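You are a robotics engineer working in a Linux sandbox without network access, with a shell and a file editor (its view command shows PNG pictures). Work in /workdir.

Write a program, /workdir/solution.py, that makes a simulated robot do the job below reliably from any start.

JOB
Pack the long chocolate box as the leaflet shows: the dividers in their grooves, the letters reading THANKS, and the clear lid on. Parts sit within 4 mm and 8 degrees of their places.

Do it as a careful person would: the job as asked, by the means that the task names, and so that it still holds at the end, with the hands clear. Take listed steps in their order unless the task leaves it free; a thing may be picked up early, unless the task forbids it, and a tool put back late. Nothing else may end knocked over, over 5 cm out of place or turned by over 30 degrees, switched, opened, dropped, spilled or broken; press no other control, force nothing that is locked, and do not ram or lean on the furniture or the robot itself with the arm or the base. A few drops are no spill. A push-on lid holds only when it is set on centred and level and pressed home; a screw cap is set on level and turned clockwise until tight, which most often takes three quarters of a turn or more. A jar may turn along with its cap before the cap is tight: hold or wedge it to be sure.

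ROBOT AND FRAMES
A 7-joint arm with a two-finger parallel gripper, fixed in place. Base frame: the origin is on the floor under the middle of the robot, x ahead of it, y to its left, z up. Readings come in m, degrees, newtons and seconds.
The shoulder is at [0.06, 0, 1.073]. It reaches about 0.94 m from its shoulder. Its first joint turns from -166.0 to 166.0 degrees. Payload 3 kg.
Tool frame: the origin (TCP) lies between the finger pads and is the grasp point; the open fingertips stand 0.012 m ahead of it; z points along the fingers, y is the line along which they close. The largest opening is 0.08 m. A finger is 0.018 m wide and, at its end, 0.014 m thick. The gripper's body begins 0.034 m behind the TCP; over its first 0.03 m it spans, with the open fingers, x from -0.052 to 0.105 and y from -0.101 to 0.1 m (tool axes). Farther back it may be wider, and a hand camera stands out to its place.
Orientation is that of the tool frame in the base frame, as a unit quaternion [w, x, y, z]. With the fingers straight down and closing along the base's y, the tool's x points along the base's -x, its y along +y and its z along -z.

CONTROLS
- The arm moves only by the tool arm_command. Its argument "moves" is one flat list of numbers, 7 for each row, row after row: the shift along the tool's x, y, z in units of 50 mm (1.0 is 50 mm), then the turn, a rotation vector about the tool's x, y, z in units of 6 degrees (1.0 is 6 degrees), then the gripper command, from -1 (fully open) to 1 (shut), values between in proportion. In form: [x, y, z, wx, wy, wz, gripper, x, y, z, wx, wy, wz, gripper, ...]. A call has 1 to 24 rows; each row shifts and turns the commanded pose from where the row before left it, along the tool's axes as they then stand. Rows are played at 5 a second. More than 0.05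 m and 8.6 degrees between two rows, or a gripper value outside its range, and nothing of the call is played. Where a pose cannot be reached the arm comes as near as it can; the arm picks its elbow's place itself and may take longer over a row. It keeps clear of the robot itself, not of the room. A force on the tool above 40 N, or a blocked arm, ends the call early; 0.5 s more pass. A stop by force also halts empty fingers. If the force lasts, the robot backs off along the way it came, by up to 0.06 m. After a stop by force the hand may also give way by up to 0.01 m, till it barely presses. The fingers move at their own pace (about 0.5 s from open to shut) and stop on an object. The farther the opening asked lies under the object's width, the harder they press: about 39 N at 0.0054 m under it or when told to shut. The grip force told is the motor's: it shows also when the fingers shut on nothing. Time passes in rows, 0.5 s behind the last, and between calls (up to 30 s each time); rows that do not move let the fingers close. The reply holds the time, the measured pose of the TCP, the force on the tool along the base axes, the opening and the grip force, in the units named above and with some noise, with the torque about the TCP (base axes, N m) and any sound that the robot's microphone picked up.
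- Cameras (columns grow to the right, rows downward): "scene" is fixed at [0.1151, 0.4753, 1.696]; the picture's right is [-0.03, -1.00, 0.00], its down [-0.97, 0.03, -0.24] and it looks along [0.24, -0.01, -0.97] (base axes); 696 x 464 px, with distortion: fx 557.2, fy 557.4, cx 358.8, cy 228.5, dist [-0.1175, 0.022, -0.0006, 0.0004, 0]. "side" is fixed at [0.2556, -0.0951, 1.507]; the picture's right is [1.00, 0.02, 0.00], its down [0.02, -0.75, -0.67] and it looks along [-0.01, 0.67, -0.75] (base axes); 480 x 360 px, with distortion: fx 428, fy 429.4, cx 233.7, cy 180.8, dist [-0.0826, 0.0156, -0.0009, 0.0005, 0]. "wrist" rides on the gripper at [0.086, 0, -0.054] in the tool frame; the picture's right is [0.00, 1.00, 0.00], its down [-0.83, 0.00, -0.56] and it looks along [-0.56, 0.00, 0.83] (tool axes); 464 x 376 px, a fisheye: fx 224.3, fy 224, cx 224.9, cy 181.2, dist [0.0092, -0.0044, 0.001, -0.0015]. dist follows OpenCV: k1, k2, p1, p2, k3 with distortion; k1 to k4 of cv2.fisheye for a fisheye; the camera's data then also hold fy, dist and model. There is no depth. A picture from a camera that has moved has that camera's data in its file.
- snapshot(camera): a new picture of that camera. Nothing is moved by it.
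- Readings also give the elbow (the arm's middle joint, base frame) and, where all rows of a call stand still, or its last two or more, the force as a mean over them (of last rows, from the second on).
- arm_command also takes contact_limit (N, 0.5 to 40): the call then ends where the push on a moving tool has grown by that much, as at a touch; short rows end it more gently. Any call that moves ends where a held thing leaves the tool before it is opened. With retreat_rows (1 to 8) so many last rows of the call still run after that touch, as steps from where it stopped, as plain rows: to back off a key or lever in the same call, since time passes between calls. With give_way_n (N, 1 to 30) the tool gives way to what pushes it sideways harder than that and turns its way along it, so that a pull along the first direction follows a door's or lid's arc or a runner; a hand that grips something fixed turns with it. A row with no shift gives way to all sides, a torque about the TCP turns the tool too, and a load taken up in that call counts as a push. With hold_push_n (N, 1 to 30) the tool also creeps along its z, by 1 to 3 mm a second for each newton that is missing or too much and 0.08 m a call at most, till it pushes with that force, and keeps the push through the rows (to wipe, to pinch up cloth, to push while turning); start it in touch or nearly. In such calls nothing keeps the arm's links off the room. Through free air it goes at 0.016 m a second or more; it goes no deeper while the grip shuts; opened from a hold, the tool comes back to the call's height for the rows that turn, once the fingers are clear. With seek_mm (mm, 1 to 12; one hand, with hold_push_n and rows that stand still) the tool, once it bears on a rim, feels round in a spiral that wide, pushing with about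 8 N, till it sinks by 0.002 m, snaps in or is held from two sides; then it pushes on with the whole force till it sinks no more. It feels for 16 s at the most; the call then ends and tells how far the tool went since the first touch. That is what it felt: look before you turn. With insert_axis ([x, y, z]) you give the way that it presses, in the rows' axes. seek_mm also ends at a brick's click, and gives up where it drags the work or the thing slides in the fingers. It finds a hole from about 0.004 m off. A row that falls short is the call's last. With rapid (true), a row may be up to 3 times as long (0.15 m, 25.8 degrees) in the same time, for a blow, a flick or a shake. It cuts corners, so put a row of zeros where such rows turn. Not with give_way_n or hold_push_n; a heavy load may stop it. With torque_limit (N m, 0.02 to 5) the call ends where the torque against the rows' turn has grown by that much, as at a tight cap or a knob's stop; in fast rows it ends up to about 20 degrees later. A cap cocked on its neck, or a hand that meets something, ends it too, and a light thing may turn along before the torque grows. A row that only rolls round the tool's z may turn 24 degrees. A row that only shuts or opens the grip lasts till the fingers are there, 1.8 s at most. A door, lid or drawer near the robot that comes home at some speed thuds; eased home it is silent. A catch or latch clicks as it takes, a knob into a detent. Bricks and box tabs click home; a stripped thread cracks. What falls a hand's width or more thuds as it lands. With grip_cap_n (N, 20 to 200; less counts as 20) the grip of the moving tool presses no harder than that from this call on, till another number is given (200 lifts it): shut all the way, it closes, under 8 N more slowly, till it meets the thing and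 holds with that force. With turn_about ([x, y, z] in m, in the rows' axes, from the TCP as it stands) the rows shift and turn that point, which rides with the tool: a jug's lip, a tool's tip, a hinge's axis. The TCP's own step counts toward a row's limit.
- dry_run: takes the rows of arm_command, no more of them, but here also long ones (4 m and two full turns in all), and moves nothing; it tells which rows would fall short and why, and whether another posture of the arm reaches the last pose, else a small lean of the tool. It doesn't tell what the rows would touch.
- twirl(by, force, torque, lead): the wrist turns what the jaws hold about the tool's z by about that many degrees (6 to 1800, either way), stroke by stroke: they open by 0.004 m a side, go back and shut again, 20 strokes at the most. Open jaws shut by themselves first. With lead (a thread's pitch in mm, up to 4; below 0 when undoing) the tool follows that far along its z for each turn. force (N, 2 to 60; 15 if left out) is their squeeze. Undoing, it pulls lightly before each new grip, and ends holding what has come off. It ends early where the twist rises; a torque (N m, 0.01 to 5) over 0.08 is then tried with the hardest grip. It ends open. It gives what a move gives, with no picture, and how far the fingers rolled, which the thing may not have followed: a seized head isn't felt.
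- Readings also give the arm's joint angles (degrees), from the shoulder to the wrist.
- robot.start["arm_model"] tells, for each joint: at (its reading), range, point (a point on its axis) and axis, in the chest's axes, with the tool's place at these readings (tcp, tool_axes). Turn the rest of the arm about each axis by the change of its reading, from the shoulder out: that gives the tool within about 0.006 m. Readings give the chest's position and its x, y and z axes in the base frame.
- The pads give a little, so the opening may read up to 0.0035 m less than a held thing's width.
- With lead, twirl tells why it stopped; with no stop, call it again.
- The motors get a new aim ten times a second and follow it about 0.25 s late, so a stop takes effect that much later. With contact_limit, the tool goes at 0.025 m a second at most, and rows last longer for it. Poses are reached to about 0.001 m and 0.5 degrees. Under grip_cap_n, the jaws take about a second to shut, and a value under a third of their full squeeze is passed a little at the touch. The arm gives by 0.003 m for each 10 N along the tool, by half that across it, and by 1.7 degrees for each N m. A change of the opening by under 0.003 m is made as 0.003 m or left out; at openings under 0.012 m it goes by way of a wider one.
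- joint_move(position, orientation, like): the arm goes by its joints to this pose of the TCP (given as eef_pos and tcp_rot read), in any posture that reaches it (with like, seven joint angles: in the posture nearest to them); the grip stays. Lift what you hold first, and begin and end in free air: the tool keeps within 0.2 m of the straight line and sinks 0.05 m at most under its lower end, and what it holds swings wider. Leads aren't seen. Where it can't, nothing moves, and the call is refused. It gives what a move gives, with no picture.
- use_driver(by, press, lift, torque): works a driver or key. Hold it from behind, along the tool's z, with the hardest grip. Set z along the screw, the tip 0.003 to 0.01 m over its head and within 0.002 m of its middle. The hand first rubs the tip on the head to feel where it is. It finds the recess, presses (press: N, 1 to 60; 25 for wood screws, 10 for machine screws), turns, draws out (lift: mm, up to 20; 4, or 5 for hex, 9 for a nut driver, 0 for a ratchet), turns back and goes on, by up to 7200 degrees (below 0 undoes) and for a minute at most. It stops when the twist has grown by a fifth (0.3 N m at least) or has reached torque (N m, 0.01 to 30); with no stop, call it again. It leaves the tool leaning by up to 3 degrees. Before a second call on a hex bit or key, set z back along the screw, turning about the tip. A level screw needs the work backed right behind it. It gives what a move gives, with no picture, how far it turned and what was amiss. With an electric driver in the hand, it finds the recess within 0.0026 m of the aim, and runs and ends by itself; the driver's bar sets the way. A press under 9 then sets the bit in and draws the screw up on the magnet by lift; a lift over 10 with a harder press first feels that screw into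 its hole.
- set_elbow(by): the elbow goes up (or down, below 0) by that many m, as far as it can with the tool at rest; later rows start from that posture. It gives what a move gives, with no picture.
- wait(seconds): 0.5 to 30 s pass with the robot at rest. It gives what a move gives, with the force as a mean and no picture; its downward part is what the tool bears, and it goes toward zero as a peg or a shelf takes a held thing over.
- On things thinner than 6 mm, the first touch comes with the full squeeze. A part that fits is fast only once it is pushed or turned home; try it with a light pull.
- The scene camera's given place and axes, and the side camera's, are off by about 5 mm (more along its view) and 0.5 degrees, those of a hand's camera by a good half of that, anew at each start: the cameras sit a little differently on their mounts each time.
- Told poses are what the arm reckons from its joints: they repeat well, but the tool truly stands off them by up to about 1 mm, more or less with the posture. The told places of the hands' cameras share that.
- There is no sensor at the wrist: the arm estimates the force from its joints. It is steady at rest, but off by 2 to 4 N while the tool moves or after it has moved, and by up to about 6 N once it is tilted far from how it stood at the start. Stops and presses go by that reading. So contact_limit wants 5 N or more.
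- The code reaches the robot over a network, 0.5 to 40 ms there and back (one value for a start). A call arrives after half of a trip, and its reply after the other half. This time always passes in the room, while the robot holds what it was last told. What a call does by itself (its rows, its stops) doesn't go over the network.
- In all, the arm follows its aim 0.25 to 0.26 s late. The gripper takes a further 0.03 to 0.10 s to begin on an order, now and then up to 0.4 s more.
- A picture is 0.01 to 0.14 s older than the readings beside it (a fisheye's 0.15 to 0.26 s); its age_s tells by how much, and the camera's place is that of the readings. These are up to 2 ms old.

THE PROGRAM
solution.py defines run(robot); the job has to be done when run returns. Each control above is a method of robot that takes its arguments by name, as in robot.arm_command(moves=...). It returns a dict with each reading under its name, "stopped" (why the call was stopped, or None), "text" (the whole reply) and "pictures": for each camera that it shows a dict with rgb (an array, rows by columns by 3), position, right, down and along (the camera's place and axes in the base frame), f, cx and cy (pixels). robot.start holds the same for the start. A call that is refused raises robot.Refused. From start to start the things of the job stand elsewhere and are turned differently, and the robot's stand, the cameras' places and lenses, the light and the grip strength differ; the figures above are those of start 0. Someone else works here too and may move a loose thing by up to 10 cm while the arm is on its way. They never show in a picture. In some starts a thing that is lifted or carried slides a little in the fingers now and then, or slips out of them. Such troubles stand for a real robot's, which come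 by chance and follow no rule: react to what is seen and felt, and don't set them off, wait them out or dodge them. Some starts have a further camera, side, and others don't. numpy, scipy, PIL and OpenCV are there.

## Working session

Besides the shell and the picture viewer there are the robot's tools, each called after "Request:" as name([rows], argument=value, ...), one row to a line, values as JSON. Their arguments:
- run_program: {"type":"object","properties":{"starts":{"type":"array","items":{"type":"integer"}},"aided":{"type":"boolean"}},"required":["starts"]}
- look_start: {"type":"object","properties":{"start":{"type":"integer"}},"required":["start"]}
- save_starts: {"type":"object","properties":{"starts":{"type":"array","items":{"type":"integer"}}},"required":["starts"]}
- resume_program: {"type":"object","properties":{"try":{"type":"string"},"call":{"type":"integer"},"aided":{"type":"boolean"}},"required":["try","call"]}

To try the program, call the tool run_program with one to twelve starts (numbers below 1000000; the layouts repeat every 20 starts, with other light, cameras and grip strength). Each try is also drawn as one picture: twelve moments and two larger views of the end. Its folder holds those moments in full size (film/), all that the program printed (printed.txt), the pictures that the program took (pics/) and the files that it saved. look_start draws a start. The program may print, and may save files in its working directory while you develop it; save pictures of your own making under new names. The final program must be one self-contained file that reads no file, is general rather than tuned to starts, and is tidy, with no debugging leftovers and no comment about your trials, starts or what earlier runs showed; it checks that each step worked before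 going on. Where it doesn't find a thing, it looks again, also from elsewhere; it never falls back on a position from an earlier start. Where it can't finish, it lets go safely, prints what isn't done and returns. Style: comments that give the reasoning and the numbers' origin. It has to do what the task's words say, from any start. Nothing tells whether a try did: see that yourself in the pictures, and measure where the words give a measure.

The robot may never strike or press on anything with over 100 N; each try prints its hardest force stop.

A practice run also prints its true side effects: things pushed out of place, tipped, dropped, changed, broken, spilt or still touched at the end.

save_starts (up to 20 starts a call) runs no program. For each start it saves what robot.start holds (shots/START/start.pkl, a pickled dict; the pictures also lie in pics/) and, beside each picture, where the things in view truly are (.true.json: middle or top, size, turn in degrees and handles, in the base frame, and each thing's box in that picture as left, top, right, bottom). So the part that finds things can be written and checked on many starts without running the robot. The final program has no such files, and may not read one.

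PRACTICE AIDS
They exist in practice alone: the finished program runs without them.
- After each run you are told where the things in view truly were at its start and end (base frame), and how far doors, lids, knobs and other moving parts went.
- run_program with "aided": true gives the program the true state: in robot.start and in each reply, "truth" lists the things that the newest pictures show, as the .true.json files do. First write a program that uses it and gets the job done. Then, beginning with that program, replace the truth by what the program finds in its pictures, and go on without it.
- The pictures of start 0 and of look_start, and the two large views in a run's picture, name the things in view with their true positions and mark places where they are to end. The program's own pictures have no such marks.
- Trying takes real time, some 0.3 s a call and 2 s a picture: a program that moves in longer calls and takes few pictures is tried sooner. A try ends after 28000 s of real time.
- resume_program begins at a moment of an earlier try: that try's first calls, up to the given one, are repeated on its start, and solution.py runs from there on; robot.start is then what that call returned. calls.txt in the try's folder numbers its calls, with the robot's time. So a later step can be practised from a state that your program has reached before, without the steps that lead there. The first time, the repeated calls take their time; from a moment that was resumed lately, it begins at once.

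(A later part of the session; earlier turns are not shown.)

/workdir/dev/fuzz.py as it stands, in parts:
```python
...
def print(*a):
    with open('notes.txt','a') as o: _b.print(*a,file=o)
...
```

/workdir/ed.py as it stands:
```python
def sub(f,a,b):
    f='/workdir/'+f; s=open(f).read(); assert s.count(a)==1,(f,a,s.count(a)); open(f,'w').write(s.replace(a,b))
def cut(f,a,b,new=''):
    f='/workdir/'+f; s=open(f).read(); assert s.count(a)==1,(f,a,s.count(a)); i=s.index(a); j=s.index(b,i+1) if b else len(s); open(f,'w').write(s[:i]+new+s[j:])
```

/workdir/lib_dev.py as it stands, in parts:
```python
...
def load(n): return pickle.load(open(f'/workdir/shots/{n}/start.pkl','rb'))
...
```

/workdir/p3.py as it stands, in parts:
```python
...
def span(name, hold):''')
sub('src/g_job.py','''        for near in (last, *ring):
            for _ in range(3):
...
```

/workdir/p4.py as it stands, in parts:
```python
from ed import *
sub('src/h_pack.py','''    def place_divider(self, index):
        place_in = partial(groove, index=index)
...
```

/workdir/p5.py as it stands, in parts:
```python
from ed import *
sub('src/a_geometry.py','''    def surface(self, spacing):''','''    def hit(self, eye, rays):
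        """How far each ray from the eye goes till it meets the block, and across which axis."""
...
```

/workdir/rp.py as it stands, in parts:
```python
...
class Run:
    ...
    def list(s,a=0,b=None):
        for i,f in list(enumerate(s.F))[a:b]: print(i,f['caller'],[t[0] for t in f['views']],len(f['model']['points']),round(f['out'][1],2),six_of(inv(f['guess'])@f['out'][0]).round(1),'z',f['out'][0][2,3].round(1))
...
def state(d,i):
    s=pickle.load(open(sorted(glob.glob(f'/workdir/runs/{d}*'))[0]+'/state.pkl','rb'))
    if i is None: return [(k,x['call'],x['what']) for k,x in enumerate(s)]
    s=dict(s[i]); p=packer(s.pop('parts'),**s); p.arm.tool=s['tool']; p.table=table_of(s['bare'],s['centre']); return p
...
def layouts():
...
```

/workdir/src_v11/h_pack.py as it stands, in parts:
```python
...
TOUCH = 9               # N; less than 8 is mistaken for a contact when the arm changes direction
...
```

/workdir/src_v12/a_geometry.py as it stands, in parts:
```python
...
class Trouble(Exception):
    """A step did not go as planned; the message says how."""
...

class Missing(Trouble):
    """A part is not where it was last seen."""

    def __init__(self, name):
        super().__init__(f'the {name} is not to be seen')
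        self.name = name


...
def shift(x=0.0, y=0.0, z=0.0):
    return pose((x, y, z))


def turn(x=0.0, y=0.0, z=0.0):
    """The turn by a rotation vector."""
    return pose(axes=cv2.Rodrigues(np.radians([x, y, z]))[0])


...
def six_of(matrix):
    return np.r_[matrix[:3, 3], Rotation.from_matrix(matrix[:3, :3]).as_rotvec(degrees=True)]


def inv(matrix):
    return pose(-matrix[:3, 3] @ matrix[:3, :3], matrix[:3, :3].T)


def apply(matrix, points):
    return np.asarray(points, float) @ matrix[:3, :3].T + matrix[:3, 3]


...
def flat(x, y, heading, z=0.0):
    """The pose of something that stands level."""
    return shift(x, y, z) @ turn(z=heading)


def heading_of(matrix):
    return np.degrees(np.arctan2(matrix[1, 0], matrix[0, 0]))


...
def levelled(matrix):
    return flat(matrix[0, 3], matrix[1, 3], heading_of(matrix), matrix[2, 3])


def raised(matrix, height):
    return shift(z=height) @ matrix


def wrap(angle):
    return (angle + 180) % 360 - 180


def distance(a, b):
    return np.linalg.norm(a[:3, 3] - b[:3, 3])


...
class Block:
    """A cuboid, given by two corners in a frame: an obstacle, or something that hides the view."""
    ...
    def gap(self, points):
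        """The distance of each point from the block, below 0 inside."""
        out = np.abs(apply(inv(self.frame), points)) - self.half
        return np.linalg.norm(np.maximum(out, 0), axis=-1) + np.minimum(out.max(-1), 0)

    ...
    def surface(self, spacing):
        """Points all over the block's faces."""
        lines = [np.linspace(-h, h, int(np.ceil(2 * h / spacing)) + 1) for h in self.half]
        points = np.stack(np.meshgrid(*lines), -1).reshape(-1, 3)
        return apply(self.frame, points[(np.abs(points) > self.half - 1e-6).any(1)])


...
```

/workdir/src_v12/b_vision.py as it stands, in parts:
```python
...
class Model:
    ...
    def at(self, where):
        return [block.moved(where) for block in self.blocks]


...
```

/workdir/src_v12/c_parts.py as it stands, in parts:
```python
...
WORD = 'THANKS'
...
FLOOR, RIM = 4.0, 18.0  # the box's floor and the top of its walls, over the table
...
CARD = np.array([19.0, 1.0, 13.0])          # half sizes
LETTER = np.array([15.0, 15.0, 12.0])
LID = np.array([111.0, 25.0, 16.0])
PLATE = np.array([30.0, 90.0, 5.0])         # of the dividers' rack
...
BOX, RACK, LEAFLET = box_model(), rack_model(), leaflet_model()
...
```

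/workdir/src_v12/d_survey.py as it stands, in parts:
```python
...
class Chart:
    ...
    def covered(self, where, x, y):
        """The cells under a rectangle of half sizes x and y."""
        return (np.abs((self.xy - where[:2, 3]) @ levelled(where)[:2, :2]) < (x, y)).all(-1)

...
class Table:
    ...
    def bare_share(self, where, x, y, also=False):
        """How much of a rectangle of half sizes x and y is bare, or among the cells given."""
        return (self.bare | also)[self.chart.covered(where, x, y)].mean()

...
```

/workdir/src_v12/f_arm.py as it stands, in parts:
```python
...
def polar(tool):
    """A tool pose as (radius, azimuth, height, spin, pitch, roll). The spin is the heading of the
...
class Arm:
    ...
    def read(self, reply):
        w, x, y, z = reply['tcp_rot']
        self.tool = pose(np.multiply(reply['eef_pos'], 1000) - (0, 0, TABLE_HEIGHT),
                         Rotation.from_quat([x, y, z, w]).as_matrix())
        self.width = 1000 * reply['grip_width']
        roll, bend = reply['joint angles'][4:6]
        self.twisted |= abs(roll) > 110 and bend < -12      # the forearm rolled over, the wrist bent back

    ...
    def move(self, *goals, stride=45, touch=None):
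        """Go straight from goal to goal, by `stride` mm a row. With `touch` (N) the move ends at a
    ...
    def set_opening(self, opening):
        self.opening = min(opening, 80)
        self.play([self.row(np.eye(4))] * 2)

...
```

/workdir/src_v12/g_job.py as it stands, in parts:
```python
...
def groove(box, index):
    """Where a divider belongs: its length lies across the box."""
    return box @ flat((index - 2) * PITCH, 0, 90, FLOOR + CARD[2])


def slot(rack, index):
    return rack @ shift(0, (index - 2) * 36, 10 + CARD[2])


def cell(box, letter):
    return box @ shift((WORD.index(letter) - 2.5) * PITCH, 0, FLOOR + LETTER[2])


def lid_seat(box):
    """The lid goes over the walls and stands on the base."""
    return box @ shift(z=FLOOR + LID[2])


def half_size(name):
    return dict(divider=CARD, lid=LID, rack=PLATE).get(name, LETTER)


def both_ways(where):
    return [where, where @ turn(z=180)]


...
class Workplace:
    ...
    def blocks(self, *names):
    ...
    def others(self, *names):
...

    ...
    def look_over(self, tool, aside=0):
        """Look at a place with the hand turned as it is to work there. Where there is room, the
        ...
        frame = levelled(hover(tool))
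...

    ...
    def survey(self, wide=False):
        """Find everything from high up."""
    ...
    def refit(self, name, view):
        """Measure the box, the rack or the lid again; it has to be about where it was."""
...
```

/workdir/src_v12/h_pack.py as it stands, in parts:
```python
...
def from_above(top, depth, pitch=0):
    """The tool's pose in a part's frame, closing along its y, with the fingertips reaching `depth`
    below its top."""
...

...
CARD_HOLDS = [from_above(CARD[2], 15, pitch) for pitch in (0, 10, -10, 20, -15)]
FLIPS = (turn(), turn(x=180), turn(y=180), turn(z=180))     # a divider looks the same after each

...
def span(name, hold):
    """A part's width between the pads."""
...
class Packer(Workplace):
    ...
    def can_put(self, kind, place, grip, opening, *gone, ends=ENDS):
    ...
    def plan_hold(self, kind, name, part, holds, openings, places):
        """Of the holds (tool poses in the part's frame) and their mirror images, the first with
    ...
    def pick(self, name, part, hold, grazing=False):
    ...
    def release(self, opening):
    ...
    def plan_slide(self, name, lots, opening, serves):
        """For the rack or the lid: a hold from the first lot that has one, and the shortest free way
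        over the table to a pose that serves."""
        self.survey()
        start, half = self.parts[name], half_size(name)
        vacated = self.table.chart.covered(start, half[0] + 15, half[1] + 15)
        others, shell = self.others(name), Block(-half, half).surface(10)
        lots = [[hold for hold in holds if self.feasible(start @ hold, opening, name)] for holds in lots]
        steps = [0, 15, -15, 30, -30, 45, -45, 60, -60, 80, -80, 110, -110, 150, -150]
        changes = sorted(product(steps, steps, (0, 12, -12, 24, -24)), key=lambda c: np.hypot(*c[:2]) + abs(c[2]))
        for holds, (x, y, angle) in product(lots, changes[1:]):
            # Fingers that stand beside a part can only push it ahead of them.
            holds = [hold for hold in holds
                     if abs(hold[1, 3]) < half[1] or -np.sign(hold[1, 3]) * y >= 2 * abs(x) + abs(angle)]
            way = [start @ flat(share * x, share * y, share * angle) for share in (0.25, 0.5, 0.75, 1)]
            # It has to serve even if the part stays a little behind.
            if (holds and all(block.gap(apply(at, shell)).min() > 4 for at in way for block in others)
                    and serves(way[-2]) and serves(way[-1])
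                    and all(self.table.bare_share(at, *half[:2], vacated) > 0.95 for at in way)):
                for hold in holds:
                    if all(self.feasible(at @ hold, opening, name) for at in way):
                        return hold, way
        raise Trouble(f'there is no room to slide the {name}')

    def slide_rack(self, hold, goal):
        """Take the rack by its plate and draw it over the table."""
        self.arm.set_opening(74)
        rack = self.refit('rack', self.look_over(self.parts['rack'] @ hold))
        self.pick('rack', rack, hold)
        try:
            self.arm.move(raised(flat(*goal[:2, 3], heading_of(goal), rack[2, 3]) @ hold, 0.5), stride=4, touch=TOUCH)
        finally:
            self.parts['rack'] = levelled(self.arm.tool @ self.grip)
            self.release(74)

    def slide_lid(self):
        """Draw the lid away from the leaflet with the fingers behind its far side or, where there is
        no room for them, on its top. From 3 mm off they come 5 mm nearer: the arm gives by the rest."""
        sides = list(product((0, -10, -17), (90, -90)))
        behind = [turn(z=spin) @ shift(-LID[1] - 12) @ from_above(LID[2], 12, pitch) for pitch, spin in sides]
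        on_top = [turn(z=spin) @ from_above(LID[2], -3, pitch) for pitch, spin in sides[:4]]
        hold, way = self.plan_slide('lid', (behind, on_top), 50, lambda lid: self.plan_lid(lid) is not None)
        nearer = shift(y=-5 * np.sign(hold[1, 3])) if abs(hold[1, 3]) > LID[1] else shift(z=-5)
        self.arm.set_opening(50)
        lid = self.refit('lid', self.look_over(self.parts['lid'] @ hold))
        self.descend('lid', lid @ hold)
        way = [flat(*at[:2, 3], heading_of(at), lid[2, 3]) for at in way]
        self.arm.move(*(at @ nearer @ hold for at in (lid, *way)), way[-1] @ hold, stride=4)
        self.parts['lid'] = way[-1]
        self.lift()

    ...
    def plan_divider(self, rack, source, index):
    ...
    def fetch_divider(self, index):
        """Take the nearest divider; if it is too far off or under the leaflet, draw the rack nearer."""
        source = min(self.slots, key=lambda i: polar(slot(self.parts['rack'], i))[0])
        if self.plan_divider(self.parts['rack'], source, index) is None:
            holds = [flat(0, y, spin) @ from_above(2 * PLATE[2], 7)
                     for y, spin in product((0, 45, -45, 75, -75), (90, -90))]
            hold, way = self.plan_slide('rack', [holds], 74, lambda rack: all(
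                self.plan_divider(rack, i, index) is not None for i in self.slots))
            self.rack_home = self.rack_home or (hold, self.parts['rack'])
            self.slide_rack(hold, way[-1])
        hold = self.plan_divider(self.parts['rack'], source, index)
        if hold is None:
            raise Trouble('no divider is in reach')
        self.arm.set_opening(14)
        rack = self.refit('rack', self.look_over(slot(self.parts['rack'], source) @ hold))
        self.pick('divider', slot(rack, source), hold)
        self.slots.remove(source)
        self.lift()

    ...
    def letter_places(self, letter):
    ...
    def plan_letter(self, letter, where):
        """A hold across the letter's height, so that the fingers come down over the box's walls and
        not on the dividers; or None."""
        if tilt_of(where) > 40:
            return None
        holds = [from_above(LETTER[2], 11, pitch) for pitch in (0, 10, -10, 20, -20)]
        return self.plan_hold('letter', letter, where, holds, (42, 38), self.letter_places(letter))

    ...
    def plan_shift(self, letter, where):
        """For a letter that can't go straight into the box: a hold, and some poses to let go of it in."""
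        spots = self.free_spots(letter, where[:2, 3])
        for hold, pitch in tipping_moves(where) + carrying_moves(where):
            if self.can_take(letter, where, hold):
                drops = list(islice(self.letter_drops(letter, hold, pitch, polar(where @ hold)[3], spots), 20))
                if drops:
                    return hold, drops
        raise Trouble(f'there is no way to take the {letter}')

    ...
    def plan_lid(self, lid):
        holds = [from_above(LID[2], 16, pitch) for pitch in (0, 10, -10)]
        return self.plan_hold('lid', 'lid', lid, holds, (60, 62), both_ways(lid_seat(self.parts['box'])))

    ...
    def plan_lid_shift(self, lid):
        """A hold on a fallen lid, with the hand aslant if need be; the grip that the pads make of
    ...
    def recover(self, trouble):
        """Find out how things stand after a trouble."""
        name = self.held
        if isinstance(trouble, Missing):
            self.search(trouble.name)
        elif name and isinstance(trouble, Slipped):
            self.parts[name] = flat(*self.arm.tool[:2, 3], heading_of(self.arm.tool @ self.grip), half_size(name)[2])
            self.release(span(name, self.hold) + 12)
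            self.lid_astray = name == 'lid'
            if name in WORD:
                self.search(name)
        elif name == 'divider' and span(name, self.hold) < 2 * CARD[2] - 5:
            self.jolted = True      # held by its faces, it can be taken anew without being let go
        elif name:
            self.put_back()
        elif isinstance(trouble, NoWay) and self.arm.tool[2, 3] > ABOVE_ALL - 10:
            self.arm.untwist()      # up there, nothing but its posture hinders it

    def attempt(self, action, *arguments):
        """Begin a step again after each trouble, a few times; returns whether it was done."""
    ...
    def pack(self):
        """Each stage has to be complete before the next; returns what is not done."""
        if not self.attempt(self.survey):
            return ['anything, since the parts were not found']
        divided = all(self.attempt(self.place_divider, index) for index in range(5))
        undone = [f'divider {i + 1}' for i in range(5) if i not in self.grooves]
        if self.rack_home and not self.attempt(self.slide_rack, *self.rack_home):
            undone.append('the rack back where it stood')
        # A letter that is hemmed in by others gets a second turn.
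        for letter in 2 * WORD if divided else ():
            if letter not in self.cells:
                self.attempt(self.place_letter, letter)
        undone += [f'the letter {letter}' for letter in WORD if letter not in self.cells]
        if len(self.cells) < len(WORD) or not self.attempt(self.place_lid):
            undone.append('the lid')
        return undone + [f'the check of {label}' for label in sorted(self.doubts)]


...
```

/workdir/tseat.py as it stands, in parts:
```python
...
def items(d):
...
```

```bash
cd /workdir && nproc; cat tplan.py | head -40; cat src/c_parts.py | sed -n 1,133p; sed -n '/^class Table/,/^def /p' src/d_survey.py; grep -h "is not to be seen" runs/0[3-6]*/printed.txt | sort | uniq -c
```

```text
2
from rp import *
import time
for d in ('025_start104','025_start106','025_start116','025_start119'):
    p=state(d,-1); p.parts.pop('divider',None)
    spot=p.free_spots('divider',p.parts['rack'][:2,3])[0]
    for card in [flat(*spot,h,1)@turn(x=90) for h in (0,60,120)]+[p.parts['rack']@shift(0,18,11)@turn(x=90),p.parts['box']@shift(0,0,19)@turn(z=90)@turn(x=90),p.parts['box']@shift(0,0,5)@turn(x=90),p.parts['rack']@shift(44,0,1)@turn(z=90)@turn(x=90)]:
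        t=time.time(); out=[]
        for k in range(3):
            for stage in range(3):
                r=p.plan_by_edges(card,stage)
                if r: break
            if not r: out.append(None); break
            out.append((stage,polar(card@r[0])[4].round(),polar(r[1]@r[0])[4].round())); card=raised(r[1],-5*(stage==2))
            if stage==0: out.append(p.plan_by_faces(card) is not None); break
        print(d,[tuple(map(float,o)) if isinstance(o,tuple) else o for o in out],round(time.time()-t,1))

# ---------------------------------------------------------------------------------------- parts

WORD = 'THANKS'
PITCH = 35.5            # from groove to groove
FLOOR, RIM = 4.0, 18.0  # the box's floor and the top of its walls, over the table
BOARD = 8.0             # the thickness of the setting board
CARD = np.array([19.0, 1.0, 13.0])          # half sizes
LETTER = np.array([15.0, 15.0, 12.0])
LID = np.array([111.0, 25.0, 16.0])
PLATE = np.array([30.0, 90.0, 5.0])         # of the dividers' rack


def box_model():
    """A gold base, plum walls, and cream liners with the grooves between them. x is the long way."""
    edges = (outline(108, 22, RIM, 'green', 1, (20, 8)) + outline(108, 22, FLOOR, 'yellow', 1, (20, 8))
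             + body_edges((115.5, 29.5, 2), 0.2, (24, 10, 0), 'yellow', (0, 0, 2)))
    blocks = [centred(115.5, 29.5, 0, FLOOR)]
    for s in (1, -1):
        blocks += [Block((-108, s * 16.5, FLOOR), (108, s * 22, RIM)),
                   Block((s * 105.5, -22, FLOOR), (s * 108, 22, RIM))]
        edges.append(((s * 105.5, -14, FLOOR), (s * 105.5, 14, FLOOR), 6, (-s, 0, 0), 'yellow'))
        for cell in range(6):
            a, b = (cell - 3) * PITCH + 2, (cell - 2) * PITCH - 2
            edges += [((a + 2, s * 19.5, RIM), (b - 2, s * 19.5, RIM), 4, (0, -s, 0), 'light'),
                      ((a + 2, s * 16.5, RIM), (b - 2, s * 16.5, RIM), 4, (0, s, 0), 'blue')]
            if cell > 0:
                edges += [((x, s * 17.2, RIM), (x, s * 18.8, RIM), 2, (way, 0, 0), 'blue')
                          for x, way in ((a, 1), (a - 4, -1))]
    return Model(edges, blocks)


def rack_model():
    """A wooden plate with five slot frames, 36 mm apart along y."""
    edges = body_edges(PLATE, 0.3, (14, 24, 0), 'warm', (0, 0, 5))
    return Model(edges, [centred(30, 90, 0, 10)] + [centred(21.2, 2.8, 10, 18, shift(y=36 * i))
                                                    for i in range(-2, 3)])


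def lid_edges():
    """Of the clear lid only two gold lines on its top and the ribbon round its middle show."""
    x, y, z = LID
    lines, ribbon = [], []
    for s in (1, -1):
        ribbon.append(((s * 4, 4 - y, z), (s * 4, y - 4, z), 10, (-s, 0, 0), 'violet'))
        for t in (1, -1):
            lines += [((t * 8, s * y, z), (t * (x - 3), s * y, z), 12, (0, -s, 0), 'yellow'),
                      ((t * 8, s * (y - 3), z), (t * (x - 3), s * (y - 3), z), 12, (0, s, 0), 'yellow'),
                      ((t * (x - 1), s * (y - 1.8), z), (t * (x - 1), s * (y - 1.2), z), 2, (-t, 0, 0), 'yellow')]
    return lines, ribbon


def held_card_model():
    """A held divider is seen edge on. Only its near end shows for sure, down to its rounded corner."""
    x, y, z = CARD
    edges = [((x - 0.5, -0.3, 0.5 - z), (x - 0.5, 0.3, 0.5 - z), 8, (0, 0, 1), 'gold')]
    return Model(edges + [((x, s * y, 2 - z), (x, s * y, 4), 6, (0, -s, 0), 'yellow') for s in (1, -1)])


LEAN = turn(x=-27)      # the leaflet leans back from its foot, which lies along x


def leaflet_model():
    corner = [apply(LEAN, [(s * 210, 0, 3), (s * 210, 0, 290)]) for s in (1, -1)]
    edges = [((-205, 0, 0), (205, 0, 0), 40, LEAN[:3, 2], 'light'),
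             (*corner[0], 25, (-1, 0, 0), 'light'), (*corner[1], 25, (1, 0, 0), 'light')]
    stand = [Block((-210, 0, 0), (210, 195, 3)), Block((-112, 100, 0), (112, 195, 190))]      # a sole and gussets
    return Model(edges, [Block((-210, 0, 0), (210, 3, 297), LEAN), *stand])


def s_curve():
    half = [(5.8, 6.6), (2.8, 8.9), (0, 9.3), (-4.2, 8.3), (-6.5, 4.7), (-4.7, 1.5), (0, 0)]
    return [half, [(-x, -y) for x, y in half]]


# The piped letters as strokes, 2.3 mm wide; x is the reader's right, y is up.
STROKES = dict(T=[[(-7, 9), (7, 9)], [(0, 9), (0, -9.5)]],
               H=[[(-7.1, 9), (-7.1, -9)], [(7.1, 9), (7.1, -9)], [(-7.1, 0), (7.1, 0)]],
               A=[[(-7.2, -9.3), (0, 8.7), (7.2, -9.3)], [(-4.5, -3.3), (4.5, -3.3)]],
               N=[[(-7.1, -9), (-7.1, 9), (7.1, -9), (7.1, 9)]],
               K=[[(-6.2, 9), (-6.2, -9)], [(-6, -1), (6.6, 9)], [(-1.8, 1.2), (7.2, -9.3)]],
               S=s_curve())
TWO_WAY = 'HNS'         # these read the same when turned half round


def segments_of(letter):
    return [(np.array(a), np.array(b)) for line in STROKES[letter] for a, b in zip(line, line[1:])]


def stroke_distance(letter, points):
    """How far points of the top face are from the middle of the nearest stroke."""
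    gaps = []
    for a, b in segments_of(letter):
        share = np.clip((points - a) @ (b - a) / ((b - a) @ (b - a)), 0, 1)
        gaps.append(np.linalg.norm(points - a - share[..., None] * (b - a), axis=-1))
    return np.min(gaps, 0)


BOX, RACK, LEAFLET = box_model(), rack_model(), leaflet_model()
LID_LINES, RIBBON = map(Model, lid_edges())
LID_MODEL = Model(sum(lid_edges(), []))
HELD_CARD = held_card_model()


def fit_lengthwise(model, view, guess, sigma, blocks):
    """Like fit, from three starts along x: there, one edge of a groove could be taken for the other."""
    return best_of(fit(model, [view], guess @ shift(x), sigma, blocks, 10) for x in (0, 5, -5))


def fit_held_card(view, guess, sigma):
    """Like fit. An edge in the background could be taken for the card's corner, so its end is first
    followed down to where it stops being more yellow than what lies to both sides of it."""
    slides = np.outer(np.arange(-16, 16, 0.25), (1, 0, 0) if sigma[0] > sigma[2] else (0, 0, -1))
    sides = np.arange(-5, 5.1, 0.5)
    lines = sample(view.channel('yellow'),
                   view.project(apply(guess, [slides + (CARD[0] - 0.5, y, 0.5 - CARD[2]) for y in sides])))
    # The camera's mount may be off by 2 mm or so; the card shows best close to the fingers.
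    ridges = lines[5:-5] - np.maximum(lines[:-10], lines[10:])
    side = np.argmax(ridges[:, 10:50].mean(1) * (1 - 0.1 * np.abs(sides[5:-5])))
    ridge, middle, slides = ridges[side], lines[side + 5], slides + (0, sides[side + 5], 0)
    end = np.argmax(np.cumsum(ridge - max(np.percentile(ridge, 75) / 2, 6))[20:-20]) + 20
    card, beyond = slice(end - 20, end - 4), slice(end + 6, end + 20)
    if min(ridge[card].min(), middle[card].min() - middle[beyond].max()) < 8:
        return guess, 0.0
    return fit(HELD_CARD, [view], guess @ shift(*slides[end]), sigma, reach=2)


def fit_lid(view, guess, sigma, blocks=()):
    """Like fit. The gold lines leave the lid's place along them open, so the ribbon has to show too."""
    where, _ = fit(LID_LINES, [view], guess, sigma, blocks, 20)
    where, ribbon = fit(RIBBON, [view], where, (8, 0, 0, 0, 0, 0), blocks, 40)
    where, share = fit(LID_MODEL, [view], where, np.minimum(sigma, (1, 0.5, 0.5, 0.2, 0.3, 0.3)), blocks, 3)
    return where, min(share, ribbon)
class Table:
    """The table top as far as it shows: the convex outline of its bare patches."""

    def __init__(self, chart):
        """Those are the blue patches larger than any tile of the floor."""
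        labels, _ = ndimage.label(ndimage.binary_opening(chart.layer(tableness, 0) > 0.6, np.ones((3, 3))))
        self.chart = chart
        self.bare = (labels > 0) & (np.bincount(labels.ravel())[labels] * chart.CELL ** 2 > 80 ** 2)
        if not self.bare.any():
            raise Trouble('the table is not to be seen')
        self.sides = ConvexHull(chart.xy[self.bare]).equations
        self.clearing = ndimage.distance_transform_edt(self.bare) * chart.CELL

    def overhang(self, points):
        """How far points are beyond the edge, below 0 inside."""
        return (points[..., :2] @ self.sides[:, :2].T + self.sides[:, 2]).max(-1)

    def bare_share(self, where, x, y, also=False):
        """How much of a rectangle of half sizes x and y is bare, or among the cells given."""
        return (self.bare | also)[self.chart.covered(where, x, y)].mean()

    def open_spots(self, room):
        """Spots 20 mm apart with that much bare table all round."""
        return self.chart.xy[::8, ::8][self.clearing[::8, ::8] > room]

    def open_strips(self, half, room):
        """Level poses with that much bare table all round a line of that half length, the roomiest first."""
        strips = np.reshape([flat(*spot, heading) for spot in self.open_spots(room)
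                             for heading in range(0, 360, 15)], (-1, 4, 4))
        points = strips[:, None, :2, 3] + np.linspace(-half, half, 5)[:, None] * strips[:, None, :2, 0]
        cells = ((points - self.chart.origin) / self.chart.CELL).T[::-1]
        rooms = ndimage.map_coordinates(self.clearing, cells, order=0).min(0)
        return strips[np.argsort(-rooms)[:np.sum(rooms > room)]]


def letter_patches(chart, letter, allowed):
      2 Trouble: the A is not to be seen.
      2 Trouble: the H is not to be seen.
      8 Trouble: the K is not to be seen.
      3 Trouble: the S is not to be seen.
      2 Trouble: the T is not to be seen.
      6 Trouble: the box is not to be seen.
      4 Trouble: the fallen divider is not to be seen.
      1 Trouble: the leaflet is not to be seen.
      4 Trouble: the lid is not to be seen.
```

```bash
cd /workdir && ls runs/059_start371; cat > t.py <<'E'
from rp import *
n=0
for f in sorted(glob.glob('runs/0[3-9]*/state.pkl')):
    S=pickle.load(open(f,'rb'))
    if len(S)<12: continue
    n+=1
    for name in ('box','rack','lid'):
        for a,b in zip(S[1:],S[2:]):
            if name in a['parts'] and name in b['parts'] and distance(a['parts'][name],b['parts'][name])>14:
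                print(f.split('/')[1],name,a['what'],six_of(inv(a['parts'][name])@b['parts'][name]).round()[[0,1,5]],(inv(b['parts']['leaflet'])@b['parts'][name])[:2,3].round())
print(n)
for k,d in layouts().items():
    p=state(d,1); L=inv(p.parts['leaflet'])
    print(k,d,*[(n,six_of(L@p.parts[n])[[0,1,5]].round().tolist(),round(polar(p.parts[n])[0])) for n in ('box','rack','lid')])
E
python t.py
```

```text
calls.txt
film
film.png
fits.pkl
pics
printed.txt
solution.py
state.pkl
trace.txt
031_start144 box ('place_letter', 'S') [-35.  13.  -4.] [-116. -250.]
033_start200 rack ('place_divider', 4) [ 15. -26.   0.] [-158. -151.]
033_start200 rack ('slide_rack', array([[ 0.,  1.,  0.,  0.],
       [ 1., -0., -0.,  0.],
       [ 0.,  0., -1., 15.],
       [ 0.,  0.,  0.,  1.]]), array([[  0.57339681,   0.81927779,  -0.00000001, 256.17642011],
       [ -0.81927779,   0.57339681,   0.00000013, 708.50885654],
       [  0.00000011,  -0.00000007,   1.        ,  -1.66053999],
       [  0.        ,   0.        ,   0.        ,   1.        ]])) [-15.  28.  -0.] [-169. -121.]
033_start207 rack ('place_divider', 4) [  0. -29.  -0.] [-220. -150.]
033_start207 rack ('slide_rack', array([[ 0.,  1.,  0.,  0.],
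       [ 1., -0., -0.,  0.],
       [ 0.,  0., -1., 15.],
       [ 0.,  0.,  0.,  1.]]), array([[  0.5371708 ,   0.84347349,  -0.00000002, 243.68390199],
       [ -0.84347349,   0.5371708 ,   0.00000017, 721.00735221],
       [  0.00000015,  -0.00000007,   1.        ,   0.88049017],
       [  0.        ,   0.        ,   0.        ,   1.        ]])) [-0. 29. -0.] [-214. -121.]
037_start7 rack ('place_divider', 4) [ 14. -28.   0.] [-207. -151.]
037_start7 rack ('slide_rack', array([[ 0.,  1.,  0.,  0.],
       [ 1., -0., -0.,  0.],
       [ 0.,  0., -1., 15.],
       [ 0.,  0.,  0.,  1.]]), array([[  0.5397439 ,   0.84182927,  -0.00000005, 243.24983318],
       [ -0.84182927,   0.5397439 ,   0.00000016, 722.59608439],
       [  0.00000016,  -0.00000005,   1.        ,   0.        ],
       [  0.        ,   0.        ,   0.        ,   1.        ]])) [-15.  29.  -0.] [-215. -120.]
037_start8 rack ('place_divider', 4) [ 17. -15. -12.] [-149. -152.]
037_start8 rack ('slide_rack', array([[ 0.,  1.,  0.,  0.],
       [ 1., -0., -0.,  0.],
       [ 0.,  0., -1., 15.],
       [ 0.,  0.,  0.,  1.]]), array([[ -0.14981526,   0.98871401,   0.00000014, 758.63381241],
       [ -0.98871401,  -0.14981526,   0.00000009, 349.45564027],
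       [  0.00000011,  -0.00000013,   1.        ,   0.        ],
       [  0.        ,   0.        ,   0.        ,   1.        ]])) [-20.  10.  11.] [-164. -136.]
047_start200 rack ('place_divider', 4) [ 15. -29.   0.] [-155. -152.]
047_start200 rack ('slide_rack', array([[ 0.,  1.,  0.,  0.],
       [ 1., -0., -0.,  0.],
       [ 0.,  0., -1., 15.],
       [ 0.,  0.,  0.,  1.]]), array([[  0.57622653,   0.81729002,   0.00000005, 257.32527771],
       [ -0.81729002,   0.57622653,   0.00000025, 708.84916781],
       [  0.00000018,  -0.00000018,   1.        ,   0.        ],
       [  0.        ,   0.        ,   0.        ,   1.        ]])) [-15.  29.  -0.] [-166. -121.]
053_start260 rack ('place_divider', 4) [ -1. -29.   0.] [-174. -153.]
053_start260 rack ('slide_rack', array([[ 0.,  1.,  0.,  0.],
       [ 1., -0., -0.,  0.],
       [ 0.,  0., -1., 15.],
       [ 0.,  0.,  0.,  1.]]), array([[  0.5656365 ,   0.82465469,   0.00000004, 255.64139506],
       [ -0.82465469,   0.5656365 ,   0.00000017, 705.25454005],
       [  0.00000011,  -0.00000013,   1.        ,   0.        ],
       [  0.        ,   0.        ,   0.        ,   1.        ]])) [ 2. 31. -1.] [-167. -123.]
053_start260 lid ('place_divider', 4) [  1. -25.   1.] [ 38. -97.]
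053_start267 rack ('place_divider', 4) [ 14. -30.   0.] [-207. -152.]
053_start267 rack ('slide_rack', array([[ 0.,  1.,  0.,  0.],
       [ 1., -0., -0.,  0.],
       [ 0.,  0., -1., 15.],
       [ 0.,  0.,  0.,  1.]]), array([[  0.53473139,   0.8450221 ,   0.00000004, 242.87094704],
       [ -0.8450221 ,   0.53473139,   0.00000019, 720.01775871],
       [  0.00000014,  -0.00000014,   1.        ,   0.        ],
       [  0.        ,   0.        ,   0.        ,   1.        ]])) [-14.  28.  -1.] [-215. -122.]
059_start371 box ('place_divider', 0) [-61.  13.  -1.] [  37. -153.]
059_start54 lid ('place_divider', 4) [-51. -27.  -1.] [-26. -78.]
84
0 053_start260 ('box', [15.0, -202.0, -18.0], 583) ('rack', [-168.0, -119.0, -10.0], 735) ('lid', [33.0, -73.0, 7.0], 702)
1 053_start261 ('box', [8.0, -145.0, 0.0], 630) ('rack', [-220.0, -200.0, 21.0], 682) ('lid', [-14.0, -267.0, 0.0], 522)
2 062_start302 ('box', [-217.0, -214.0, -76.0], 703) ('rack', [-90.0, -220.0, 14.0], 612) ('lid', [51.0, -53.0, 4.0], 690)
3 052_start263 ('box', [-44.0, -272.0, 3.0], 319) ('rack', [-215.0, -254.0, 4.0], 443) ('lid', [-31.0, -57.0, 3.0], 511)
4 053_start264 ('box', [-79.0, -234.0, 51.0], 389) ('rack', [-252.0, -198.0, 0.0], 514) ('lid', [-27.0, -64.0, 2.0], 535)
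5 052_start265 ('box', [-25.0, -247.0, 70.0], 380) ('rack', [-200.0, -187.0, -13.0], 510) ('lid', [-6.0, -73.0, 4.0], 545)
6 053_start266 ('box', [0.0, -169.0, 0.0], 491) ('rack', [-260.0, -197.0, 9.0], 588) ('lid', [-29.0, -73.0, 14.0], 592)
7 053_start267 ('box', [-12.0, -167.0, -13.0], 619) ('rack', [-215.0, -122.0, -13.0], 743) ('lid', [-11.0, -58.0, 1.0], 724)
8 053_start268 ('box', [65.0, -155.0, 1.0], 685) ('rack', [-164.0, -137.0, -9.0], 779) ('lid', [31.0, -81.0, 3.0], 765)
9 053_start269 ('box', [57.0, -154.0, -1.0], 594) ('rack', [-127.0, -221.0, -12.0], 657) ('lid', [45.0, -65.0, 9.0], 677)
10 053_start270 ('box', [-20.0, -231.0, 4.0], 540) ('rack', [-235.0, -153.0, -5.0], 696) ('lid', [-35.0, -95.0, 9.0], 675)
11 059_start371 ('box', [98.0, -165.0, 1.0], 576) ('rack', [-135.0, -187.0, 1.0], 677) ('lid', [55.0, -73.0, 2.0], 677)
12 059_start392 ('box', [-341.0, -236.0, -79.0], 729) ('rack', [-148.0, -211.0, -4.0], 630) ('lid', [0.0, -56.0, 1.0], 719)
13 053_start273 ('box', [85.0, -228.0, -75.0], 435) ('rack', [-240.0, -154.0, 38.0], 659) ('lid', [-5.0, -61.0, -3.0], 621)
14 059_start54 ('box', [-10.0, -168.0, -13.0], 691) ('rack', [-212.0, -187.0, -12.0], 774) ('lid', [26.0, -52.0, -2.0], 788)
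15 059_start55 ('box', [133.0, -339.0, 4.0], 426) ('rack', [-195.0, -169.0, 13.0], 717) ('lid', [16.0, -58.0, 3.0], 727)
16 059_start376 ('box', [-14.0, -192.0, -0.0], 427) ('rack', [-240.0, -281.0, -9.0], 442) ('lid', [-33.0, -64.0, -1.0], 556)
17 052_start257 ('box', [65.0, -239.0, -83.0], 531) ('rack', [-187.0, -198.0, -31.0], 656) ('lid', [-20.0, -61.0, 0.0], 722)
18 052_start258 ('box', [73.0, -209.0, 67.0], 504) ('rack', [-225.0, -145.0, 14.0], 696) ('lid', [14.0, -52.0, 2.0], 671)
19 052_start259 ('box', [-17.0, -241.0, 1.0], 482) ('rack', [-217.0, -186.0, -6.0], 631) ('lid', [-13.0, -58.0, 1.0], 654)
```

```bash
cd /workdir && cat > tmoved.py <<'E'
from rp import *
from multiprocessing import Pool
import time,sys
L=layouts()
HALF=dict(box=np.array([115.5,29.5,2]),rack=PLATE,lid=LID)
def moved(k,name,seed):
    rng=np.random.default_rng([k,seed,len(name),ord(name[0])]); p=state(L[k],1); p.survey=lambda *a,**k:None
    for _ in range(200):
        r,a=rng.uniform(30,100),rng.uniform(0,6.283)
        w=shift(r*np.cos(a),r*np.sin(a))@p.parts[name]@turn(z=rng.uniform(-5,5))
        pts=apply(w,Block(-HALF[name],HALF[name]).surface(6)); pts[:,2]=2
        if min(b.gap(pts).min() for b in p.others(name))>5 and p.table.bare_share(w,*HALF[name][:2],p.table.chart.covered(p.parts[name],*HALF[name][:2]+15))>0.95:
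            p.parts[name]=w; return p
def check(p):
    out=[]; box=p.parts['box']
    if not all(any(p.can_put('divider',pl,inv(h),14,'rack') for pl in both_ways(groove(box,i)) for h in CARD_HOLDS) for i in range(5)): out.append('PUTCARD')
    else:
        for i in range(5):
            s=min(p.slots,key=lambda i:polar(slot(p.parts['rack'],i))[0])
            if p.plan_divider(p.parts['rack'],s,i) is None:
                holds=[flat(0,y,spin)@from_above(2*PLATE[2],7) for y,spin in product((0,45,-45,75,-75),(90,-90))]
                try: p.plan_slide('rack',[holds],74,lambda rack:all(p.plan_divider(rack,j,i) is not None for j in p.slots)); out.append('rackslide')
                except Trouble: out.append('RACKSLIDE')
                break
            p.slots.remove(s); p.grooves.add(i)
    p.slots=set(); p.grooves=set(range(5))
    for l in WORD:
        if not any(p.can_put('letter',pl,inv(w@from_above(LETTER[2],11,pitch)),38,*WORD) for pitch in (0,10,-10,20,-20) for w in both_ways(np.eye(4)) for pl in p.letter_places(l)): out.append('PUT'+l)
    for l in WORD: p.parts.pop(l,None)
    p.cells=set(WORD); lid=p.parts['lid']
    if not any(p.can_put('lid',pl,inv(from_above(LID[2],16,pitch)),62,'lid') for pitch in (0,10,-10) for pl in both_ways(lid_seat(box))): out.append('PUTLID')
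    elif p.plan_lid(lid) is None:
        sides=list(product((0,-10,-17),(90,-90)))
        behind=[turn(z=spin)@shift(-LID[1]-12)@from_above(LID[2],12,pitch) for pitch,spin in sides]
        on_top=[turn(z=spin)@from_above(LID[2],-3,pitch) for pitch,spin in sides[:4]]
        try: p.plan_slide('lid',(behind,on_top),50,lambda lid:p.plan_lid(lid) is not None); out.append('lidslide')
        except Trouble:
            try: p.plan_lid_shift(lid); out.append('Lidshift')
            except Trouble: out.append('LIDSTUCK')
    return out
def one(a):
    p=moved(*a)
    if p is None: return a,None
    t=time.time(); pos=six_of(inv(p.parts['leaflet'])@p.parts[a[1]])[[0,1,5]].round().tolist(); r=round(polar(p.parts[a[1]])[0])
    return a,pos,r,check(p),round(time.time()-t)
if __name__=='__main__':
    cv2.setNumThreads(1)
    with Pool(2) as Q:
        for r in Q.imap(one,[(k,n,s) for s in range(int(sys.argv[1])) for n in ('box','rack','lid') for k in range(20)]): print(*r,flush=True)
E
OMP_NUM_THREADS=1 timeout 570 python tmoved.py 6 > moved.txt; wc -l moved.txt; grep "'[A-Z]" moved.txt
```

```text
360 moved.txt
(12, 'box', 1) [-362.0, -174.0, -81.0] 788 ['PUTCARD', 'PUTT', 'lidslide'] 0
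(11, 'box', 3) [128.0, -146.0, 2.0] 584 ['LIDSTUCK'] 3
(8, 'lid', 3) [0.0, -66.0, -1.0] 787 ['rackslide', 'Lidshift'] 3
(9, 'lid', 3) [101.0, -55.0, 9.0] 663 ['LIDSTUCK'] 4
(12, 'box', 4) [-421.0, -246.0, -83.0] 780 ['PUTCARD', 'PUTT', 'lidslide'] 0
(17, 'box', 4) [75.0, -209.0, -87.0] 559 ['Lidshift'] 3
(11, 'box', 5) [113.0, -137.0, 4.0] 598 ['LIDSTUCK'] 3
(12, 'box', 5) [-343.0, -179.0, -81.0] 771 ['PUTCARD', 'PUTT', 'lidslide'] 0
```

```bash
cd /workdir && sed -n 120,174p src/a_geometry.py && python - <<'E'
from ed import *
sub('src/a_geometry.py','''class Missing(Trouble):''','''class Cramped(Trouble):
    """A part or its place is hemmed in or too far off."""


class Missing(Trouble):''')
sub('src/c_parts.py','''PLATE = np.array(''','''WALLS = np.array([108.0, 22.0, 7.0])        # of the box
PLATE = np.array(''')
sub('src/g_job.py','dict(divider=CARD, lid=LID, rack=PLATE)','dict(divider=CARD, lid=LID, box=WALLS, rack=PLATE)')
f='src/h_pack.py'
sub(f,'''FLIPS = (turn()''','''LETTER_HOLDS = [from_above(LETTER[2], 11, pitch) for pitch in (0, 10, -10, 20, -20)]
LID_HOLDS = [from_above(LID[2], 16, pitch) for pitch in (0, 10, -10)]
FLIPS = (turn()''')
sub(f,'''        holds = [from_above(LETTER[2], 11, pitch) for pitch in (0, 10, -10, 20, -20)]
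        return self.plan_hold('letter', letter, where, holds, (42, 38)''','''        return self.plan_hold('letter', letter, where, LETTER_HOLDS, (42, 38)''')
sub(f,'''        holds = [from_above(LID[2], 16, pitch) for pitch in (0, 10, -10)]
        return self.plan_hold('lid', 'lid', lid, holds, (60''','''        return self.plan_hold('lid', 'lid', lid, LID_HOLDS, (60''')
sub(f,'''        """For the rack or the lid: a hold from the first lot that has one, and the shortest free way
        over the table to a pose that serves."""
        self.survey()
        start, half = self.parts[name], half_size(name)
''','''        """For the box, the rack or the lid: a hold from the first lot that has one, and the shortest
        free way over the table to a pose that serves."""
        self.survey()
        start, half = self.parts[name], self.blocks(name)[0].half
''')
sub(f,"raise Trouble(f'there is no room to slide the {name}')","raise Cramped(f'there is no room to slide the {name}')")
sub(f,"raise Trouble(f'there is no way to take the {letter}')","raise Cramped(f'there is no way to take the {letter}')")
cut(f,'    def slide_rack(self','    def slide_lid(self','''    def draw(self, name, hold, goal):
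        """Take the box or the rack and draw it over the table."""
        opening = span(name, hold) + 14
        self.arm.set_opening(opening)
        part = self.refit(name, self.look_over(self.parts[name] @ hold))
        self.pick(name, part, hold)
        try:
            self.arm.move(raised(flat(*goal[:2, 3], heading_of(goal), part[2, 3]) @ hold, 0.5), stride=4, touch=TOUCH)
        finally:
            self.parts[name] = levelled(self.arm.tool @ self.grip)
            self.release(opening)

    def box_serves(self, box):
        """Whether the hand can fill a box there from end to end, and has room to draw the lid out."""
        puts = [('divider', groove(box, index), CARD_HOLDS, 14) for index in (0, 4)]
        puts += [('letter', cell(box, letter), LETTER_HOLDS, 38) for letter in 'TS']
        puts += [('lid', lid_seat(box), LID_HOLDS, 62)]
        if len(self.cells) == len(WORD) and self.plan_lid(self.parts['lid']) is None:
            if self.blocks('lid')[0].gap(BOX.at(box)[0].surface(10)).min() < 50:
                return False
        return all(any(self.can_put(kind, way, inv(hold), opening, *WORD) for hold in holds for way in both_ways(place))
                   for kind, place, holds, opening in puts)

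    def make_room(self):
        """Draw the box back if someone has pushed it out of reach or up to something."""
        if not self.box_serves(self.parts['box']):
            holds = [flat(x, 0, spin) @ from_above(RIM, 10) for x, spin in product((0, 53, -53, 89, -89), (0, 180))]
            hold, way = self.plan_slide('box', [holds], 58, self.box_serves)
            self.draw('box', hold, way[-1])

''')
sub(f,"self.slide_rack(hold, way[-1])","self.draw('rack', hold, way[-1])")
sub(f,"self.attempt(self.slide_rack, *self.rack_home)","self.attempt(self.draw, 'rack', *self.rack_home)")
sub(f,'''        elif isinstance(trouble, NoWay) and''','''        elif isinstance(trouble, Cramped):
            self.make_room()
        elif isinstance(trouble, NoWay) and''')
E
python build.py log; python - <<'E'
s=open('/workdir/tmoved.py').read()
a=s.index('def check(p)'); b=s.index('def one(a)')
s=s[:a]+'''class Done(Exception): pass
def check(p):
    out=[]; p.rack_home=None
    def draw(name,hold,goal): out.append(f'{name}:{distance(goal,p.parts[name]):.0f}/{wrap(heading_of(goal)-heading_of(p.parts[name])):.0f}'); p.parts[name]=goal
    p.draw=draw
    def stop(*a): raise Done
    p.arm.set_opening=stop
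    ps=p.plan_slide
    def plan_slide(name,*a):
        r=ps(name,*a)
        if name=='lid': draw(name,r[0],r[1][-1])
        return r
    p.plan_slide=plan_slide
    def att(label,f,*a):
        for _ in range(2):
            try: f(*a)
            except Done: return
            except Cramped:
                try: p.make_room()
                except Cramped: break
        out.append('FAIL'+label)
    for i in range(5):
        att(f'card{i}',p.fetch_divider,i)
        p.slots.remove(min(p.slots,key=lambda i:polar(slot(p.parts['rack'],i))[0])); p.grooves.add(i)
    if p.rack_home: p.parts['rack']=p.rack_home[1]
    def let(l):
        if any(p.can_put('letter',pl,inv(w@h),38,*WORD) for h in LETTER_HOLDS for w in both_ways(np.eye(4)) for pl in p.letter_places(l)): raise Done
        raise Cramped
    for l in WORD: att(l,let,l); p.parts.pop(l,None); p.cells.add(l)
    att('lid',p.fetch_lid)
    return out
'''+s[b:]
open('/workdir/tmoved.py','w').write(s)
E
OMP_NUM_THREADS=1 timeout 560 python tmoved.py 20 > moved.txt; wc -l moved.txt; grep "FAIL\|box:" moved.txt
```

```text
def azimuth(point):
    """The direction of a point as seen from the shoulder."""
    return np.degrees(np.arctan2(point[1] - SHOULDER[1], point[0] - SHOULDER[0]))


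DOWN = turn(x=180)      # turns a level frame into that of a tool that points down, same x


class Block:
    """A cuboid, given by two corners in a frame: an obstacle, or something that hides the view."""

    def __init__(self, low, high, frame=np.eye(4)):
        low, high = np.minimum(low, high), np.maximum(low, high)
        self.frame = frame @ shift(*(low + high) / 2)
        self.half = (high - low) / 2

    def moved(self, matrix):
        return Block(-self.half, self.half, matrix @ self.frame)

    def grown(self, margin):
        return Block(-self.half - margin, self.half + margin, self.frame)

    def gap(self, points):
        """The distance of each point from the block, below 0 inside."""
        out = np.abs(apply(inv(self.frame), points)) - self.half
        return np.linalg.norm(np.maximum(out, 0), axis=-1) + np.minimum(out.max(-1), 0)

    def hides(self, points, eye):
        """Which points are hidden from the eye; those on the visible surface are not."""
        local = inv(self.frame)
        start = apply(local, points)
        ray = apply(local, eye) - start
        ray[np.abs(ray) < 1e-9] = 1e-9
        a, b = (0.4 - self.half - start) / ray, (self.half - 0.4 - start) / ray
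        enter, leave = np.minimum(a, b).max(-1), np.maximum(a, b).min(-1)
        return (leave > np.maximum(enter, 0)) & (enter < 1)

    def hit(self, eye, rays):
        """How far each ray from the eye goes till it meets the block, and across which axis."""
        start, rays = apply(inv(self.frame), eye), rays @ self.frame[:3, :3] + 1e-12
        middle, half = -start / rays, self.half / np.abs(rays)
        enter = (middle - half).max(-1)
        return np.where((middle + half).min(-1) > np.maximum(enter, 0), enter, np.inf), (middle - half).argmax(-1)

    def surface(self, spacing):
        """Points all over the block's faces."""
        lines = [np.linspace(-h, h, int(np.ceil(2 * h / spacing)) + 1) for h in self.half]
        points = np.stack(np.meshgrid(*lines), -1).reshape(-1, 3)
        return apply(self.frame, points[(np.abs(points) > self.half - 1e-6).any(1)])


def centred(x, y, bottom, top, frame=np.eye(4)):
    """A block of half sizes x and y around the z axis."""
    return Block((-x, -y, bottom), (x, y, top), frame)

776 moved.txt
(12, 'box', 1) [-362.0, -174.0, -81.0] 788 ['box:34/-12', 'lid:30/0'] 17
(11, 'box', 3) [128.0, -146.0, 2.0] 584 ['FAILlid'] 32
(8, 'lid', 3) [0.0, -66.0, -1.0] 787 ['rack:45/0', 'box:30/0', 'lid:30/0'] 4
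(9, 'lid', 3) [101.0, -55.0, 9.0] 663 ['box:30/12', 'lid:34/0'] 4
(12, 'box', 4) [-421.0, -246.0, -83.0] 780 ['box:21/0', 'lid:30/0'] 25
(17, 'box', 4) [75.0, -209.0, -87.0] 559 ['box:67/12', 'lid:30/0'] 5
(11, 'box', 5) [113.0, -137.0, 4.0] 598 ['FAILlid'] 25
(12, 'box', 5) [-343.0, -179.0, -81.0] 771 ['box:0/-24', 'lid:30/0'] 16
(12, 'box', 6) [-325.0, -178.0, -77.0] 760 ['box:21/0', 'lid:30/0'] 16
(14, 'box', 6) [-36.0, -146.0, -13.0] 721 ['rack:15/0', 'box:15/12', 'FAILlid'] 9
(8, 'lid', 6) [94.0, -60.0, 8.0] 775 ['rack:0/-24', 'box:30/12', 'lid:30/0'] 5
(3, 'box', 7) [-51.0, -359.0, 1.0] 253 ['FAILK', 'FAILS', 'FAILlid'] 74
(14, 'rack', 7) [-213.0, -127.0, -12.0] 824 ['FAILcard2', 'FAILcard3', 'FAILcard4', 'lid:47/0'] 83
(18, 'rack', 7) [-143.0, -117.0, 12.0] 673 ['rack:30/12', 'box:47/0', 'lid:45/12'] 4
(8, 'lid', 8) [68.0, -74.0, 2.0] 764 ['rack:0/-24', 'FAILlid'] 42
(14, 'lid', 8) [122.0, -35.0, 2.0] 783 ['rack:0/-12', 'FAILlid'] 17
(2, 'box', 9) [-288.0, -168.0, -72.0] 786 ['box:45/-12', 'lid:45/0'] 19
(12, 'box', 9) [-433.0, -270.0, -78.0] 774 ['box:21/0', 'lid:30/0'] 25
(14, 'rack', 9) [-311.0, -175.0, -15.0] 846 ['FAILcard2', 'FAILcard3', 'FAILcard4', 'lid:47/0'] 1
(3, 'box', 10) [-52.0, -322.0, 4.0] 281 ['box:15/0', 'lid:30/0'] 1
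(7, 'box', 10) [50.0, -145.0, -10.0] 625 ['rack:30/-12', 'FAILlid'] 37
(8, 'box', 10) [0.0, -149.0, 6.0] 707 ['rack:0/-24', 'FAILlid'] 19
(12, 'box', 10) [-375.0, -223.0, -80.0] 762 ['box:0/-12', 'lid:30/0'] 23
(0, 'rack', 10) [-131.0, -106.0, -5.0] 730 ['FAILcard3', 'FAILcard4', 'lid:15/0'] 1
(14, 'rack', 10) [-260.0, -113.0, -12.0] 862 ['FAILcard1', 'FAILcard2', 'FAILcard3', 'FAILcard4', 'lid:47/0'] 1
(14, 'box', 11) [20.0, -138.0, -15.0] 708 ['rack:0/-12', 'FAILlid'] 29
(14, 'rack', 11) [-212.0, -111.0, -15.0] 836 ['FAILcard2', 'FAILcard3', 'FAILcard4', 'lid:47/0'] 1
(2, 'box', 12) [-307.0, -198.0, -75.0] 781 ['box:34/0', 'lid:45/0'] 16
(11, 'box', 12) [26.0, -151.0, 3.0] 618 ['FAILlid'] 21
(8, 'lid', 12) [83.0, -59.0, -1.0] 777 ['rack:0/-24', 'box:30/0', 'lid:30/0'] 5
(9, 'lid', 12) [119.0, -49.0, 7.0] 662 ['box:30/0', 'lid:45/-12'] 5
```

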